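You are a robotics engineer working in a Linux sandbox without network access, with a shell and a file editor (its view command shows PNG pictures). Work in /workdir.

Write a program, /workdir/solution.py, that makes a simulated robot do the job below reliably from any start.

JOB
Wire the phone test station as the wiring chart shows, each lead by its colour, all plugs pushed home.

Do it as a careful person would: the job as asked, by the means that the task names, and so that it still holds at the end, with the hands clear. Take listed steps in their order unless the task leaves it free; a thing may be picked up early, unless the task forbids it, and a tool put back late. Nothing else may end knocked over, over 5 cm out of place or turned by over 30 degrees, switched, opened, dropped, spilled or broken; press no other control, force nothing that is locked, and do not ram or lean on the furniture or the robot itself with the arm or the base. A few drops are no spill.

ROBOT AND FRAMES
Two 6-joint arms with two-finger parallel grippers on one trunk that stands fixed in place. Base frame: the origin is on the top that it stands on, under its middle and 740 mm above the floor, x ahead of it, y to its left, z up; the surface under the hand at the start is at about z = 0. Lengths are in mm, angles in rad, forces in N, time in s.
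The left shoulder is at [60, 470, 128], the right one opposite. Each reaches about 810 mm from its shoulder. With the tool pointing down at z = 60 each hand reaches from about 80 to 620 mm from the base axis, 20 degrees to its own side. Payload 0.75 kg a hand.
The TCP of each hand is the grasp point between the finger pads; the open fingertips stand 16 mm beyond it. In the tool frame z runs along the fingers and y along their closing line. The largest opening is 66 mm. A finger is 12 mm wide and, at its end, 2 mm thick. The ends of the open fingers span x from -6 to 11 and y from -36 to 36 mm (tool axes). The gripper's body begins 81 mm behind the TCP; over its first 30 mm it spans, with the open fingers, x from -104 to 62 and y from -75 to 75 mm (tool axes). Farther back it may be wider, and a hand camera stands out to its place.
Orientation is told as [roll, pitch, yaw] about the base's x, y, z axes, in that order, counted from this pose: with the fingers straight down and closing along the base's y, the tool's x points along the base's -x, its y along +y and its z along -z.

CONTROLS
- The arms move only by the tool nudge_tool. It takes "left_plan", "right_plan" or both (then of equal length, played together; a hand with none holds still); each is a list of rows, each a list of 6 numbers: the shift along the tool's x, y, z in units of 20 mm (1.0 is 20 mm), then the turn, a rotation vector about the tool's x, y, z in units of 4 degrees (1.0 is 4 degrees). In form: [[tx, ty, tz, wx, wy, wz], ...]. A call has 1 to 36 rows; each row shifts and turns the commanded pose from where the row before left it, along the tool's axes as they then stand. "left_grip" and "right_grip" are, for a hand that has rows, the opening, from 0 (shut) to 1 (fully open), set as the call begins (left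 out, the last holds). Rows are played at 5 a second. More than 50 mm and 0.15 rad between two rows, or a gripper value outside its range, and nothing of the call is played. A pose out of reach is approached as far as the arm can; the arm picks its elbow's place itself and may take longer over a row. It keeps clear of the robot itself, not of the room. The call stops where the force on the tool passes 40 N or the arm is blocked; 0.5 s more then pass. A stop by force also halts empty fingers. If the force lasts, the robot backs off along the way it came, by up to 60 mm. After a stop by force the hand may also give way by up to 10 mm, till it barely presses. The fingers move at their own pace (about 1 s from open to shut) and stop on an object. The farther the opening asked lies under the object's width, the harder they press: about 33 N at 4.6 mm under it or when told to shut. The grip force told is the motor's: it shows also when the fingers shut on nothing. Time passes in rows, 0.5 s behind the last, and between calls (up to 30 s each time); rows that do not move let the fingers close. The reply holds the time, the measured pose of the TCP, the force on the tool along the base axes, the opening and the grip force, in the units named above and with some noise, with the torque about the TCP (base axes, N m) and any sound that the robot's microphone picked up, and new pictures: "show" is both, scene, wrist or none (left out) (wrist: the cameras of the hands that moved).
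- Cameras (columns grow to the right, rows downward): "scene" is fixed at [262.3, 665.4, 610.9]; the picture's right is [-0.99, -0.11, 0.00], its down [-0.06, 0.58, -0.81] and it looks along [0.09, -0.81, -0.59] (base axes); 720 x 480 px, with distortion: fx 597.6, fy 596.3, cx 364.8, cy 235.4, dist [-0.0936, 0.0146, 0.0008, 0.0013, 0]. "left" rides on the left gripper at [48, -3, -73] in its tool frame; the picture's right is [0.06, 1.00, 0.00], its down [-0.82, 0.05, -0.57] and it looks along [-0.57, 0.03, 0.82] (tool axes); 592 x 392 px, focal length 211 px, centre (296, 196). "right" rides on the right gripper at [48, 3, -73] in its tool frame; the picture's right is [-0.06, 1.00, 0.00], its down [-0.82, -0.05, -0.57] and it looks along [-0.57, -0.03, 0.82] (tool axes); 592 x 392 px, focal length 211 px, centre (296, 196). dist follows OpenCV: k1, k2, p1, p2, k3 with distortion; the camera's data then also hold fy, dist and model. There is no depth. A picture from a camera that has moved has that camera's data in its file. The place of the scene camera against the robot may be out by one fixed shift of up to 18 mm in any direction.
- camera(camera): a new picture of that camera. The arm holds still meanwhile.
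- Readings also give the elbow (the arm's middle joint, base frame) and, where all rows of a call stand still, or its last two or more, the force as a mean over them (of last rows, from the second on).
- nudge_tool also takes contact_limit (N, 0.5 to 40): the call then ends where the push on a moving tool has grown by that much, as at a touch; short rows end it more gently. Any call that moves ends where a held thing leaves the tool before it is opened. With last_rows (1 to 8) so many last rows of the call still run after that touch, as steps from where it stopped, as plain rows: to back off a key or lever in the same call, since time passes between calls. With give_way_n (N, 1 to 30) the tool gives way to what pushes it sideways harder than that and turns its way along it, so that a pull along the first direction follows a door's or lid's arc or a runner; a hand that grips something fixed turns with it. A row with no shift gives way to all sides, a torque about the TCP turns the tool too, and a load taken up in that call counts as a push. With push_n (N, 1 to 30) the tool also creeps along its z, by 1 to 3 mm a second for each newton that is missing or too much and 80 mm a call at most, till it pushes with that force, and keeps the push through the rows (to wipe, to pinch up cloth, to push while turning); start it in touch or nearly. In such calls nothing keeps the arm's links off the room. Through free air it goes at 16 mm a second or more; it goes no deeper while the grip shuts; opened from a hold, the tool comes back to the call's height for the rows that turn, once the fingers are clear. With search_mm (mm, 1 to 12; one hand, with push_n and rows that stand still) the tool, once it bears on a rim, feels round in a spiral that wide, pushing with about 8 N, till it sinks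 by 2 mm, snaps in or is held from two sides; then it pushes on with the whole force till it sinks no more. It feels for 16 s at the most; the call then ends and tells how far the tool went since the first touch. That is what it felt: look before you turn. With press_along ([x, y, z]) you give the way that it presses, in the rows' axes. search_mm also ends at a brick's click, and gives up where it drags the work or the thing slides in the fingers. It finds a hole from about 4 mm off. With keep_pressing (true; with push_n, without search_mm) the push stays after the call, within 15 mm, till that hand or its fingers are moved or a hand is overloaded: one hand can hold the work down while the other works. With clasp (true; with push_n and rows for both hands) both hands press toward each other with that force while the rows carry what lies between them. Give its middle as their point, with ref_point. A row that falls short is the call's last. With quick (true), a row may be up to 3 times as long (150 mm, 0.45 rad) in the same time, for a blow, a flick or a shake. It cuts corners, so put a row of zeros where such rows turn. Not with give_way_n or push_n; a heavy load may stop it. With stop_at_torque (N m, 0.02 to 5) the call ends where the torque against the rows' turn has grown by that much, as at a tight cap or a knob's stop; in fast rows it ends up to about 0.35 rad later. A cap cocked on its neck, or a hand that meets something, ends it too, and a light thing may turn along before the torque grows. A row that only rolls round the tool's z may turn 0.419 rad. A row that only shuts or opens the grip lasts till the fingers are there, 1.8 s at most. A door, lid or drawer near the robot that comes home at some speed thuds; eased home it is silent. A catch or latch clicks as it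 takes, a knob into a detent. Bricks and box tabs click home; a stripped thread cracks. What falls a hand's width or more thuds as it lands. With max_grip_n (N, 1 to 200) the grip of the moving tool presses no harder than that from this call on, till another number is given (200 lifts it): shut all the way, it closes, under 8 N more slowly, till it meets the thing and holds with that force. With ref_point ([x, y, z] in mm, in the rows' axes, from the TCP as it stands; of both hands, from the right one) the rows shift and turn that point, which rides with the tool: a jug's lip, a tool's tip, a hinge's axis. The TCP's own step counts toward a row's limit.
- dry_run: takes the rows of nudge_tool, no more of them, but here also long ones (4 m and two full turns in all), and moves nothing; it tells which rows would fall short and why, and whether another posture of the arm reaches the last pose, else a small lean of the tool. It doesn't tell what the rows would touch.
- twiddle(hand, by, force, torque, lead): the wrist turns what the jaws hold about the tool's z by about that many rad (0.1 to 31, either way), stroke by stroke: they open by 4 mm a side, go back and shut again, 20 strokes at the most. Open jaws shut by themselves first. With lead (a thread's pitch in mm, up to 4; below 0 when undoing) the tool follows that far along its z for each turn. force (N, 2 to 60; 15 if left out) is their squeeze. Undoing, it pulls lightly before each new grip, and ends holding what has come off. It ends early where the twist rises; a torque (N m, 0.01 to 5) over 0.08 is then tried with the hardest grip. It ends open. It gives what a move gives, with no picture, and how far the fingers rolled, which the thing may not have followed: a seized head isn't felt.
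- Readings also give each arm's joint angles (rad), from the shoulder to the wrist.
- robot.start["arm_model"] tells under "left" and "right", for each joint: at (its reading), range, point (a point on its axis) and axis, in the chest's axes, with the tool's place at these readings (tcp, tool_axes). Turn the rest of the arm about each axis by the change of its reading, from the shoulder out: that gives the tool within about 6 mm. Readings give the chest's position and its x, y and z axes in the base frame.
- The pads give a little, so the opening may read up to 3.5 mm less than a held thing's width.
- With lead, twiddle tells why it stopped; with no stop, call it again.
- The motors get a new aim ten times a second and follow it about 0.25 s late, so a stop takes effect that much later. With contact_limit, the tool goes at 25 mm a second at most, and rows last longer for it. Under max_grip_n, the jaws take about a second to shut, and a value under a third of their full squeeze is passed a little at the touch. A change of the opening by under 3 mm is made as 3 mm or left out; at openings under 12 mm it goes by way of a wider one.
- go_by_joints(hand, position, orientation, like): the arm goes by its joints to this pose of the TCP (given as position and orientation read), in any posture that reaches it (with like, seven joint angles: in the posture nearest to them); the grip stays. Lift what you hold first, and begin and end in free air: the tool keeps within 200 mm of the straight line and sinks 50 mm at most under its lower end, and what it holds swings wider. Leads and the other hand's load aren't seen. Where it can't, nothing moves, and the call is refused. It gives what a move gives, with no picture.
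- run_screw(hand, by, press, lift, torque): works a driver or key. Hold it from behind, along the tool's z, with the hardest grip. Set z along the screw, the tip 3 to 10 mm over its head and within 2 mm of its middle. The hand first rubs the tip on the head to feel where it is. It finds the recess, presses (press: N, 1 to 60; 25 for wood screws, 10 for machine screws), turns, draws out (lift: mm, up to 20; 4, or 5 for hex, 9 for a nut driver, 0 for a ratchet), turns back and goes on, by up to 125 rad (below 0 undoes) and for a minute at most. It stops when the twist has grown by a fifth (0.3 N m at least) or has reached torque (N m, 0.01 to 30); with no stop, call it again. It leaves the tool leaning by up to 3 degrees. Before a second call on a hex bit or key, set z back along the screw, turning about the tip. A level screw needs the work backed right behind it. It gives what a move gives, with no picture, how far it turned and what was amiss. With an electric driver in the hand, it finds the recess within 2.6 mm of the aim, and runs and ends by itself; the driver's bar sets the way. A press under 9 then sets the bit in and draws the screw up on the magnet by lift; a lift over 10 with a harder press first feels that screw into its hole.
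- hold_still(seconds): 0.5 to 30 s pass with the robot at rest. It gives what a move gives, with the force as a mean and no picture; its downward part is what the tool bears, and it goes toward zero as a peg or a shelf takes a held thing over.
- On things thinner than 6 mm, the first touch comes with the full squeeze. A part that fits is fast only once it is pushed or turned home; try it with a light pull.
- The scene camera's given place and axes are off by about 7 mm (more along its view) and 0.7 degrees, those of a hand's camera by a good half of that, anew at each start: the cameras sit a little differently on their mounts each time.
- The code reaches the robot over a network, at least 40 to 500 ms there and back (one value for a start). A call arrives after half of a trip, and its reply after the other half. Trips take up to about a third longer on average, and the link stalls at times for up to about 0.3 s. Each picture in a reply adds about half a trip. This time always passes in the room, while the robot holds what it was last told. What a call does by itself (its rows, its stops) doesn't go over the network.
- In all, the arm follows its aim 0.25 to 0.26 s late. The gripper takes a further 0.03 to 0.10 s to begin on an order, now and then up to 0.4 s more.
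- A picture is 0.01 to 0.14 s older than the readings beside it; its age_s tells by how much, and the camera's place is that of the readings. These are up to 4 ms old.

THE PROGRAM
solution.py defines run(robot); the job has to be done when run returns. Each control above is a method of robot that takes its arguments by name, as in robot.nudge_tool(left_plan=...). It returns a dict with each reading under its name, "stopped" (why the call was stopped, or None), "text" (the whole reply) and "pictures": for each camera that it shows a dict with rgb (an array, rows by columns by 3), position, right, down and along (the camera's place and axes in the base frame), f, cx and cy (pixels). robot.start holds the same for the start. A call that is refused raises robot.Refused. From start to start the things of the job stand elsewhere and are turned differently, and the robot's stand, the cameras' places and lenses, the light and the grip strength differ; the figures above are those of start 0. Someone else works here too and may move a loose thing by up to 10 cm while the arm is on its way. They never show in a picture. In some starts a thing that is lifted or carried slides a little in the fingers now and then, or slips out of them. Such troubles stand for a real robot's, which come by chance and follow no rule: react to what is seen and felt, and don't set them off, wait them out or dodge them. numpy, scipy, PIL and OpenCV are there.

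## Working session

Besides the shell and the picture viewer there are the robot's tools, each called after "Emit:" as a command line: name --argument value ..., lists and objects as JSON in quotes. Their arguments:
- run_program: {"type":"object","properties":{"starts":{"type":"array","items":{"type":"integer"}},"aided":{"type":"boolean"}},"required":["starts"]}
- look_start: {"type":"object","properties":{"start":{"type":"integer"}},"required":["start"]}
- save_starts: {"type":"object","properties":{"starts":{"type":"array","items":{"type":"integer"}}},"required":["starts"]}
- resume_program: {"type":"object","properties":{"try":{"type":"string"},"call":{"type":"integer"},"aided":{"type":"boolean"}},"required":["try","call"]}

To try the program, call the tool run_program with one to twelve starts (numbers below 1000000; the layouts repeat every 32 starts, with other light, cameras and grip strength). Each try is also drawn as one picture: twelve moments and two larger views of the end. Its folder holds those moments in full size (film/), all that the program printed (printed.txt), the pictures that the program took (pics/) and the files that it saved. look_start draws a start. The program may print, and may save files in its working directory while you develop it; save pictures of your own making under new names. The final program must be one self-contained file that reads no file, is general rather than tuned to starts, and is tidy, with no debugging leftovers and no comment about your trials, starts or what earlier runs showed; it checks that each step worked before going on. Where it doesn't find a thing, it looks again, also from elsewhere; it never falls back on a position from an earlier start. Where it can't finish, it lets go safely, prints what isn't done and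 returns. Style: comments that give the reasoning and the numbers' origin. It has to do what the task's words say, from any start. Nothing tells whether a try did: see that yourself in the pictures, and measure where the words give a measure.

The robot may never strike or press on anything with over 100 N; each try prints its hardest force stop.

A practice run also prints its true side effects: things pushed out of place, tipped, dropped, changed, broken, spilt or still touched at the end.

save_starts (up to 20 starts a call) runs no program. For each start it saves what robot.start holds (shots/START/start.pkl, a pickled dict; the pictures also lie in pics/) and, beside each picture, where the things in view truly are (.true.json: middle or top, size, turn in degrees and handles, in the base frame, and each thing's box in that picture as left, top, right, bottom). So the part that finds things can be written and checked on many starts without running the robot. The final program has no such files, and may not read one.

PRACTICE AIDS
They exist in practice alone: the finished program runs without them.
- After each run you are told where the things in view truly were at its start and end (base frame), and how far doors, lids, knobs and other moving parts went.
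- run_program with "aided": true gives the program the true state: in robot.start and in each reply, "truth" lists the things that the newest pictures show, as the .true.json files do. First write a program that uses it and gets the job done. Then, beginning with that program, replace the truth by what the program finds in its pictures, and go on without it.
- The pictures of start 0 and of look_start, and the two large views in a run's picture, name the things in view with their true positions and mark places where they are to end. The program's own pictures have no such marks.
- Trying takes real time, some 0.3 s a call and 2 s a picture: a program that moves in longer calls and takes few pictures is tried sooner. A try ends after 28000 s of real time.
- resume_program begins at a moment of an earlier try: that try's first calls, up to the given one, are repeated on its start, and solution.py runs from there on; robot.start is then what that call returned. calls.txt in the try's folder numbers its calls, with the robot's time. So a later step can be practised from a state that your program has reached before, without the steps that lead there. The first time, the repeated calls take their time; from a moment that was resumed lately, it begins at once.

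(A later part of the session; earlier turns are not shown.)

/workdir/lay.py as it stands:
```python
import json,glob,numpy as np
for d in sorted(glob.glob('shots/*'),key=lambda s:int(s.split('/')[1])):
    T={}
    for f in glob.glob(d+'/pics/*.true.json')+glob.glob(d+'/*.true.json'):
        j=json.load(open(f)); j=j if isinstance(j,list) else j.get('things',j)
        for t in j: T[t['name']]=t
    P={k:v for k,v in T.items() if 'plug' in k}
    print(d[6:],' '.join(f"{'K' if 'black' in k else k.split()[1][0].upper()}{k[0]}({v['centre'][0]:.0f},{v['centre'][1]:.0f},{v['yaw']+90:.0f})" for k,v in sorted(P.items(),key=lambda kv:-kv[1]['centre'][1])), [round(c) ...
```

```bash
cd /workdir; cat runs/019_start0/notes.txt; ls x*.py; tail -45 solution.py
```

```text
   held 2 [1.0, 1.0] [-0.3  0.1 -0.5  0.   1.5 -0.1] 11.3
2 [-3.7  0.3  0.6] touch [-1.3  1.1  0.2] [-3.2, -5.2, 0.2] load [-0.7  1.9  0.1] [-11.1, -4.3, 2.1] [ 20.8 -13.    3.3]
      wiggle [-0.8  4.  -1.8] [-7.9, 0.5, 1.9]
      wiggle [-0.6  3.3 -3.6] [-7.6, 1.9, 0.0]
   held 13 [1.0, 1.0] [ 0.   0.1  0.   0.   1.  -0.1] 11.3
2 [-3.9  0.6 -0.1] touch [-0.4  1.3  0.2] [-4.3, -6.3, 2.5] load [-0.5  1.3  0.2] [-10.2, -3.7, 2.5] [ 20.8 -13.    3.3]
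      wiggle [-0.4  1.2  0. ] [-11.4, -5.2, 3.5]
      wiggle [-0.3  1.2  0. ] [-12.1, -4.4, 5.0]
   held 24 [1.0, 1.0] [-0.  0. -0. -0. -0. -0.] 11.3
1 [-2.3 -0.2  0.8] touch [-1.7  0.4  0.1] [-2.5, -4.1, 0.2] load [ 0.4  0.7 -0.1] [-8.7, -3.1, -0.8] [ 20.7 -12.9   3.3]
      wiggle [ 0.6  0.6 -0.2] [-9.9, -3.8, 2.6]
      wiggle [ 0.7  0.5 -0.2] [-9.6, -2.1, 2.7]
   held 34 [1.0, 1.0] [ 0.2 -0.   0.3 -0.  -1.5  0. ] 11.3
2 [-2.1 -0.7  0.6] touch [-1.6  0.3  0.9] [-3.1, -2.8, -0.2] load [0.5 0.2 0.8] [-9.5, -4.1, -0.7] [ 20.7 -12.9   3.3]
      wiggle [0.7 0.3 0.7] [-10.1, -2.8, 2.3]
      wiggle [0.9 0.4 0.7] [-8.9, -2.4, 4.4]
   held 45 [1.0, 1.0] [-0.2  0.  -0.3  0.1  1.2 -0. ] 11.3
2 [-4.  -0.3  0.7] touch [-0.9  0.4  0.3] [-3.5, -4.1, 0.1] load [0.5 0.6 0. ] [-8.6, -3.1, -1.1] [ 20.7 -12.9   3.3]
      wiggle [ 0.4  0.6 -0.1] [-10.5, -4.0, 2.9]
      wiggle [ 0.7  0.5 -0.1] [-10.5, -3.0, 3.7]
   held 56 [1.0, 1.0] [ 0.   0.   0.1 -0.  -0.5  0. ] 11.3
1 [-2.   0.4  0.5] touch [-1.3  0.5  0.4] [-2.4, -3.1, 0.4] load [0.7 0.4 0.4] [-9.7, -3.9, 0.7] [ 20.7 -12.9   3.3]
      wiggle [1.2 0.6 0.3] [-9.6, -4.4, 1.6]
      wiggle [1.4 0.5 0.1] [-9.2, -1.7, 2.8]
   held 66 [0.89, 0.89] [-0.  -0.1 -0.1  0.1  0.   0. ] 11.3
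3 [-2.1  0.4  0.3] touch [-1.   0.7  0.2] [-3.0, -4.6, 0.5] load [0.6 0.6 0.1] [-9.3, -4.0, 0.9] [ 20.7 -12.9   3.3]
      wiggle [0.7 0.6 0. ] [-9.6, -3.5, 4.2]
      wiggle [0.9 0.5 0. ] [-10.1, -4.4, 4.5]
   held 78 [1.0, 1.0] [-0.1  0.1 -0.1 -0.   0.1 -0.1] 11.3
1 [-1.7 -0.7  0.1] touch [-1.4 -0.6  0. ] [-2.5, -2.8, -0.1] load [ 0.6 -0.4  0.1] [-7.2, -1.7, -0.4] [ 20.6 -12.9   3.3]
      wiggle [ 1.4 -0.6 -0. ] [-9.8, -4.5, 1.4]
      wiggle [ 1.8 -0.4 -0.1] [-8.4, -1.5, 2.7]
   held 88 [1.0, 1.0] [ 0.2 -0.1  0.4 -0.  -1.2  0.1] 11.3
3 [-3.5  0.3 -0.2] touch [0.  1.7 0.7] [-2.3, -4.3, 0.0] load [0.  1.7 0.5] [-10.9, -4.5, 1.6] [ 20.9 -13.    3.3]
      wiggle [-0.1  2.9 -0.3] [-10.5, -3.7, 0.3]
      wiggle [ 0.1  2.8 -4.7] [-8.0, 0.8, 0.8]
   held 100 [1.0, 1.0] [-0.1 -0.  -0.3  0.   1.   0. ] 11.3
2 [-3.9 -0.5 -0.7] touch [-0.5  1.1  0.7] [-2.7, -2.9, 0.1] load [-0.3  1.4  0.6] [-11.3, -4.6, 0.8] [ 20.8 -13.    3.3]
      wiggle [-0.3  3.8 -0.8] [-7.7, 0.5, 0.7]
      wiggle [-0.2  3.2 -3.6] [-8.2, 0.5, 0.8]
x1.py
x10.py
x11.py
x12.py
x2.py
x3.py
x4.py
x5.py
x6.py
x7.py
x8.py
x9.py
xlib.py
def resume(robot, run, n):
    with open(f'/workdir/runs/{run}/states.pk', 'rb') as f:
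        while True:
            k, s = _pk.load(f)
            if k == n: break
    robot = _Rec(robot); job = _restore(robot, s, robot.start); robot.__dict__['job'] = job
    return job
_resume = resume
def resume(robot, run, n):
    job = _resume(robot, run, n)
    for H in job.hands:
        if not hasattr(H, 'sag'): H.sag = H.lag.mean(0); H.adrift = False
    return job
RUN,CALL,NAME='013_start0',295,'green phone'
def run(robot):
    job = resume(robot, RUN, CALL); hand = job.busy; socket = SOCKETS[NAME]; nose = socket.kind.nose
    grip = Grip(hand, 0.5, socket.kind)
    def before(distance, dy=0, dz=0):
        return job.mouth(socket) @ shifted(np.eye(4), (-nose - distance, dy, dz)) @ invert(job.held.pose)
    def off(): return apply(invert(job.mouth(socket)) @ job.world.tool(hand) @ job.held.pose, (nose, 0, 0))
    def approach(dy, dz):
        for d in (20, 20):
            if off()[0] > -8: job.go(hand, shifted(job.world.tool(hand), -d * X), pace=8, free=False)
        job.go(hand, before(24), pace=8)
        job.go(hand, before(16), pace=8, show='wrist'); job.look(hand); job.refit(grip)
        for k in range(4):
            job.go(hand, before(12, dy, dz), before(2.5, dy, dz), pace=4)
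            if np.hypot(*(off()[1:] - (dy, dz))) < 1.0: break
        hand.heard = ''
        return off(), k
    def loaded(aim, force):
        J = hand.forward(hand.q)[1]
        return moved(aim, J @ (J[:3].T @ np.array(force, float) / 1000 / np.array([75, 250, 200, 50, 100, 25])))
    for rep in range(10):
        a, k = approach(0, 0); t = hand.reply['t']; f = lambda: hand.reply[hand.side + '_contact_force']
        touch = shifted(hand.aim, X * (0.5 - a[0]))
        hand.play([touch] * 2); b = off(); fb = f()
        hand.play([loaded(touch, (n, 0, 0)) for n in (1, 2, 3, 4, 5, 6, 6)]); c = off(); fc = f()
        note(k, a, 'touch', b, fb, 'load', c, fc, gap(touch, hand.aim)[:3])
        base = hand.aim
        for rad in (3, 5):
            if off()[0] > 1.5: break
            hand.play([shifted(base, rad * np.array([-0.8 * np.cos(t) * -hand.sign, np.cos(t), np.sin(t)]) * [1,1,1]) for t in np.linspace(0, 4 * np.pi, 25)] + [base] * 2)
            note('      wiggle', off(), f())
        hand.play([touch] * 2)
```

```bash
cd /workdir && python3 lay.py | head -40; cat runs/013_start0/notes.txt | cut -c1-170 | head -90
```

```text
0 Kw(391,204,8) Kn(399,134,8) Yw(338,67,-9) Yn(327,-2,-9) Bw(375,-82,30) Rw(260,-106,2) Bn(408,-144,30) Rn(261,-176,2) [644, -98]
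1 Kw(270,299,-18) Kn(247,233,-18) Yw(241,129,-3) Yn(236,60,-3) Bw(268,-75,29) Bn(301,-138,29) Rw(225,-178,21) Rn(249,-244,21) [542, 12]
2 Kw(288,299,-8) Kn(277,230,-8) Yw(302,162,-10) Yn(288,93,-10) Bw(297,31,6) Bn(303,-39,6) Rw(203,-192,35) Rn(243,-250,35) [540, -53]
3 Kw(279,335,-7) Kn(269,265,-7) Yw(202,161,14) Yn(217,92,14) Bw(271,-52,-7) Bn(261,-121,-7) Rw(216,-181,9) Rn(226,-250,9) [533, 94]
4 Kw(287,316,4) Kn(290,246,4) Yw(266,124,-5) Bw(199,82,-18) Yn(258,55,-5) Bn(177,14,-15) Rw(285,-171,-2) Rn(282,-241,-2) [575, 80]
5 Kw(369,292,31) Kn(401,230,31) Yw(323,136,-20) Yn(305,67,-18) Bw(291,3,-17) Bn(270,-64,-17) Rw(272,-118,0) Rn(271,-188,0) [646, -65]
6 Kw(280,294,-15) Kn(261,227,-15) Yw(294,184,-20) Yn(268,119,-20) Bw(376,24,-16) Bn(355,-43,-16) Rw(320,-111,-11) Rn(305,-179,-11) [611, 11]
7 Kw(283,299,-17) Kn(262,232,-17) Yw(298,135,-30) Yn(262,76,-30) Bw(281,-39,0) Bn(280,-109,0) Rw(137,-135,24) Rn(165,-200,24) [576, 58]
8 Kw(332,283,-26) Kn(301,221,-26) Yw(318,139,16) Yn(336,71,16) Bw(257,9,37) Bn(295,-50,37) Rw(208,-78,-8) Rn(189,-151,-7) [591, 62]
9 Kw(263,306,-5) Kn(255,237,-5) Yw(247,178,-25) Yn(216,116,-25) Bw(303,98,-7) Bn(293,29,-7) Rw(299,-75,-2) Rn(296,-144,-2) [550, 128]
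10 Kw(327,179,-30) Kn(292,119,-30) Yw(309,38,6) Bw(257,-19,-8) Yn(316,-32,6) Bn(246,-89,-8) Rw(304,-193,-31) Rn(266,-253,-31) [625, 16]
11 Kw(254,295,-4) Kn(247,225,-4) Yw(297,125,-33) Yn(258,67,-34) Bw(224,-19,21) Bn(248,-84,19) Rw(236,-167,-9) Rn(229,-229,-12) [534, 56]
12 Kw(368,205,25) Kn(398,142,25) Yw(385,6,-36) Yn(342,-50,-35) Bw(335,-103,-29) Bn(300,-164,-29) Rw(281,-231,-34) Rn(240,-289,-34) [667, -74]
13 Kw(245,271,16) Kn(263,203,16) Yw(236,86,26) Yn(266,23,26) Bw(308,-65,-7) Bn(293,-128,-5) Rw(301,-187,-31) Rn(256,-238,-35) [550, 73]
14 Kw(239,284,-11) Kn(183,231,-11) Yw(250,145,-20) Yn(218,85,-27) Bw(315,-28,-30) Bn(278,-87,-30) Rw(208,-127,18) Rn(228,-194,18) [575, 6]
15 Kw(235,325,19) Kn(256,259,19) Yw(192,107,-19) Yn(168,41,-19) Bw(203,-35,19) Bn(232,-100,23) Rw(131,-118,-16) Rn(114,-190,-16) [516, -37]
16 Kw(234,255,-2) Kn(230,185,-2) Yw(241,117,7) Yn(249,48,7) Bw(205,-6,32) Bn(241,-66,32) Rw(269,-178,18) Rn(290,-245,18) [572, 30]
17 Kw(368,218,-4) Kn(351,159,-6) Yw(336,96,-35) Yn(329,44,-29) Bw(324,-43,30) Rw(292,-93,-10) Bn(358,-105,30) Rn(279,-161,-10) [670, -73]
18 Kw(373,237,-16) Kn(353,170,-16) Bw(277,101,6) Yw(415,92,-27) Yn(382,30,-26) Bn(282,28,5) Rw(322,-127,-1) Rn(319,-197,-1) [666, -16]
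19 Kw(311,304,-14) Kn(293,236,-14) Yw(299,121,-28) Yn(265,60,-28) Bw(256,14,-23) Bn(227,-50,-23) Rw(246,-115,-12) Rn(230,-183,-12) [594, 91]
20 Kw(342,248,-36) Kn(299,192,-36) Yw(343,103,-9) Bw(268,72,2) Yn(292,29,-5) Bn(273,1,5) Rw(313,-108,-7) Rn(303,-177,-7) [662, 83]
21 Kw(374,237,-35) Kn(333,181,-35) Yw(396,130,-16) Bw(295,90,-4) Yn(375,63,-16) Bn(288,20,-4) Rw(282,-50,26) Rn(311,-113,26) [646, -21]
22 Kw(189,328,34) Kn(226,269,34) Yw(243,178,16) Bw(108,129,-18) Yn(261,111,16) Bn(86,62,-18) Rw(193,-132,-2) Rn(189,-202,-2) [527, 144]
23 Kw(229,202,-12) Kn(213,134,-12) Yw(184,77,-28) Yn(148,16,-28) Bw(278,10,-17) Bn(256,-57,-17) Rw(164,-177,31) Rn(199,-237,31) [515, 5]
24 Kw(360,269,-35) Kn(317,214,-35) Yw(330,130,33) Yn(368,71,33) Bw(363,-6,30) Bn(397,-67,30) Rw(286,-143,31) Rn(321,-204,31) [659, 72]
25 Kw(255,250,31) Kn(289,189,31) Yw(231,87,28) Yn(263,25,28) Bw(268,-74,18) Rw(178,-100,-16) Bn(289,-141,18) Rn(157,-167,-16) [551, -91]
26 Kw(335,225,-31) Kn(298,165,-31) Yw(333,58,37) Yn(374,1,37) Bw(295,-62,-19) Bn(271,-128,-19) Rw(327,-202,-3) Rn(322,-272,-3) [609, -51]
27 Kw(265,225,0) Kn(264,155,0) Yw(242,97,11) Yn(254,28,11) Bw(215,-38,36) Bn(253,-97,36) Rw(222,-208,-6) Rn(239,-258,-3) [551, 85]
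28 Kw(310,228,-18) Kn(287,162,-18) Yw(314,58,8) Yn(322,-11,8) Bw(212,-21,14) Bn(228,-89,14) Rw(262,-185,31) Rn(298,-246,31) [614, 31]
29 Kw(236,224,13) Kn(252,156,11) Yw(235,114,-4) Yn(232,44,-1) Bw(256,-15,5) Rw(201,-60,19) Bn(262,-85,5) Rn(219,-128,17) [535, -21]
30 Kw(304,241,-31) Kn(268,181,-31) Yw(305,110,-17) Yn(284,43,-17) Bw(288,-24,20) Bn(311,-90,20) Rw(232,-94,17) Rn(251,-161,17) [619, -10]
31 Kw(287,195,4) Kn(291,125,4) Yw(294,67,-10) Yn(281,-2,-10) Bw(270,-46,26) Rw(203,-99,-1) Bn(300,-109,26) Rn(202,-169,-1) [605, 54]
32 Kw(391,204,8) Kn(399,134,8) Yw(338,67,-9) Yn(327,-2,-9) Bw(375,-82,30) Rw(260,-106,2) Bn(408,-144,30) Rn(261,-176,2) [644, -98]
33 Kw(270,299,-18) Kn(247,233,-18) Yw(241,129,-3) Yn(236,59,-3) Bw(268,-76,29) Bn(301,-138,29) Rw(225,-178,21) Rn(249,-244,21) [542, 12]
34 Kw(288,299,-8) Kn(277,230,-8) Yw(302,162,-10) Yn(288,93,-10) Bw(297,31,6) Bn(303,-39,6) Rw(203,-192,35) Rn(243,-250,35) [540, -53]
35 Kw(279,335,-7) Kn(269,266,-7) Yw(202,161,14) Yn(217,92,14) Bw(271,-51,-7) Bn(261,-121,-7) Rw(216,-181,9) Rn(226,-250,9) [533, 94]
64 Kw(391,204,8) Kn(399,134,8) Yw(338,68,-9) Yn(327,-1,-9) Bw(375,-82,30) Rw(260,-106,2) Bn(409,-143,30) Rn(261,-175,2) [644, -98]
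65 Kw(270,299,-18) Kn(247,233,-18) Yw(241,129,-3) Yn(236,59,-3) Bw(268,-76,29) Bn(301,-138,29) Rw(225,-178,21) Rn(249,-244,21) [542, 12]
66 Kw(288,299,-8) Kn(277,230,-8) Yw(301,162,-10) Yn(288,93,-10) Bw(297,31,6) Bn(303,-39,6) Rw(204,-192,35) Rn(243,-250,35) [540, -53]
67 Kw(279,335,-7) Kn(269,266,-7) Yw(202,161,14) Yn(217,92,14) Bw(271,-51,-7) Bn(261,-121,-7) Rw(216,-181,9) Rn(226,-250,9) [533, 94]
   look 6 left [335. 146.] (80, 91)
      saw yellow narrow [333.  66.] -16 0.39
      saw yellow narrow [328.  -3.] -8 0.89
      saw black wide [392. 205.] 8 0.98
   look 7 left [362. 140.] (92, 113)
      saw yellow narrow [328.  -2.] -8 0.88
      saw yellow wide [339.  67.] -9 0.9
      saw blue wide [374. -85.] -149 0.43
   look 8 left [339.  67.] (81, 101)
      saw yellow narrow [328.  -2.] -9 0.87
      saw yellow wide [339.  68.] -9 0.88
      saw red narrow [ 264. -110.] 89 0.37
8 yellow computer READER [339.  68.] -9 merit 0.88 crossed 0 ('left', 0.5)
   hover 9 0.96 [ 0.9 -0.4 -0.3  1.3  0.5  0.5] (163, 187)
   close 11 0.98 [ 1.8 -0.2 -1.7 -0.2  0.4  0.1]
   down [-0.8  0.4  1.2]
   shut 15 15.8 [0.6 1.7 1.4]
   held 15 [1.0, 1.0] [-0.5 -0.  -0.4  0.   2.   0. ] 15.8
   free 16 273 0.0
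   held 17 [1.0, 1.0] [-0.1  0.  -0.1 -0.   1.2  0.1] 15.8
   socket 0.8 (33, 36) [-0.  -0.5  0.1]
   held 18 [1.0, 1.0] [ 0.   0.   0.  -0.  -0.1 -0. ] 15.8
   socket 0.75 (55, 59) [0.  0.  0.1]
   nose [-4.4 -0.2 -0.8]
   push 20 [ 0.1 -0.2 -0.6  0.9  3.1 -0.7] snap [9.3, 0.9, 1.0] stopped in row 3 (left hand): it sank and bears again, or is held from two sides
   look 23 left [328.  -2.] (195, 202)
      saw yellow narrow [334.  -1.] -38 0.84
      saw red wide [ 261. -106.] 1 0.91
      saw red narrow [ 263. -176.] 4 0.92
23 yellow battery reader LINK [334.  -1.] -38 merit 0.84 crossed 0 ('left', 0.5)
   hover 24 0.93 [-0.3  0.   0.1  0.3  0.1 -0.1] (205, 243)
   close 26 0.97 [ 0.1 -0.2  0.1 -0.1  0.   0.1]
   down [ 0.2  0.7 -0.5]
   shut 29 11.3 [ 0.7  0.9 -0.5]
   held 29 [1.0, 1.0] [ 0.8 -0.1 -0.   0.   1.   0.1] 11.3
   free 30 166 0.0
   held 31 [1.0, 1.0] [-0.1  0.  -0.1  0.   0.5 -0.1] 11.3
   socket 0.93 (29, 39) [-0.  -1.   0.6]
   held 32 [1.0, 1.0] [0.  0.1 0.  0.  0.2 0. ] 11.3
   socket 0.87 (44, 50) None
   nose [-5.3 -1.   0. ]
   push 34 [-0.3  0.9 -0.6  0.6  4.8 -0.5] snap [7.7, 2.9, 3.1] stopped in row 3 (left hand): it sank and bears again, or is held from two sides
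   look 38 right [ 333. -239.] (121, 142)
   look 39 right [ 364. -280.] (95, 117)
      saw blue wide [375. -80.] 30 0.85
   look 40 right [ 364. -140.] (115, 126)
      saw blue narrow [ 411. -142.] 29 0.81
40 blue meter IN [ 411. -142.] 29 merit 0.81 crossed 0 ('right', 0.5)
   hover 41 0.95 [0.5 0.8 0.  1.7 1.4 0.6] (155, 179)
   close 43 0.96 [-0.4 -0.2  0.5  1.   2.2 -0.1]
   down [ 0.3  0.3 -0. ]
   shut 46 11.3 [-1.   3.5 -0. ]
   held 46 [1.0, 1.0] [-0.2 -0.1  0.   0.   2.   0.1] 11.3
   free 47 166 0.0
   held 48 [1.0, 1.0] [ 0.  0. -0. -0.  2. -0.] 11.3
   socket 0.92 (52, 66) [0. 0. 0.]
   held 49 [0.79, 0.79] [ 0.3  0.   0.5  0.  -5.3  0.1] 11.3
   socket 0.15 (64, 75) None
   nose [-4.7  1.7 -1. ]
   nose [-3.8 -0.   0.1]
   push 52 [-1.5  0.5 -0.4 -0.8  4.7  1. ] snap [7.5, -0.6, 0.5] stopped in row 3 (right hand): it sank and bears again, or is held from two side
   look 55 right [375. -80.] (98, 119)
      saw blue wide [378. -82.] 35 0.86
55 blue charger POWER [378. -82.] 35 merit 0.86 crossed 0 ('right', 0.5)
   hover 56 0.92 [ 0.6  0.8 -0.2 -0.1  0.3 -0.8] (174, 197)
   close 58 0.99 [ 0.9  0.6 -0.8  1.   1.1  0.1]
   down [0.7 1.2 0.9]
   shut 61 15.8 [1.  1.2 0.9]
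   held 61 [0.93, 0.93] [-1.4  0.1 -0.2  0.   1.8 -0.2] 15.8
   free 62 261 0.0
   held 63 [0.85, 0.85] [-0.2  0.1 -0.4  0.1  3.7 -0. ] 15.8
   socket 0.99 (36, 40) [-0.  -0.1 -0.5]
   held 64 [1.0, 1.0] [ 0.  -0.1  0.  -0.  -1.2  0.1] 15.8
   socket 0.95 (48, 52) [ 0.   0.1 -0.1]
   nose [-3.9  0.8  0.3]
   push 66 [-1.2  0.2  0.2 -0.6  3.4  0.1] snap [8.8, -0.4, 0.9] stopped in row 3 (right hand): it sank and bears again, or is held from two side
   look 70 left [392. 205.] (122, 135)
      saw black wide [393. 204.] 8 0.89
70 black computer PHONE [393. 204.] 8 merit 0.89 crossed 0 ('left', 0.5)
   hover 71 0.91 [ 0.7 -0.1 -0.1 -0.2  0.2 -0.4] (122, 146)
   close 73 0.76 [ 1.   0.1 -1.  -0.2  0.7  0.1]
   down [ 2.3 -1.1  1. ]
   shut 77 15.8 [ 2.9 -0.4  1.2]
   held 77 [1.0, 1.0] [-0.8  0.1 -0.5  0.   2.2 -0.1] 15.8
   free 78 267 0.0
   held 79 [1.0, 1.0] [-0.1 -0.1 -0.2  0.   1.  -0. ] 15.8
   socket 0.74 (36, 45) [-0.  -0.3  0.1]
   held 80 [0.81, 0.81] [ 0.1  0.   0.2 -0.  -4.9  0.1] 15.8
   socket 0.26 (66, 70) None
   nose [-3.8 -0.2  1.5]
```

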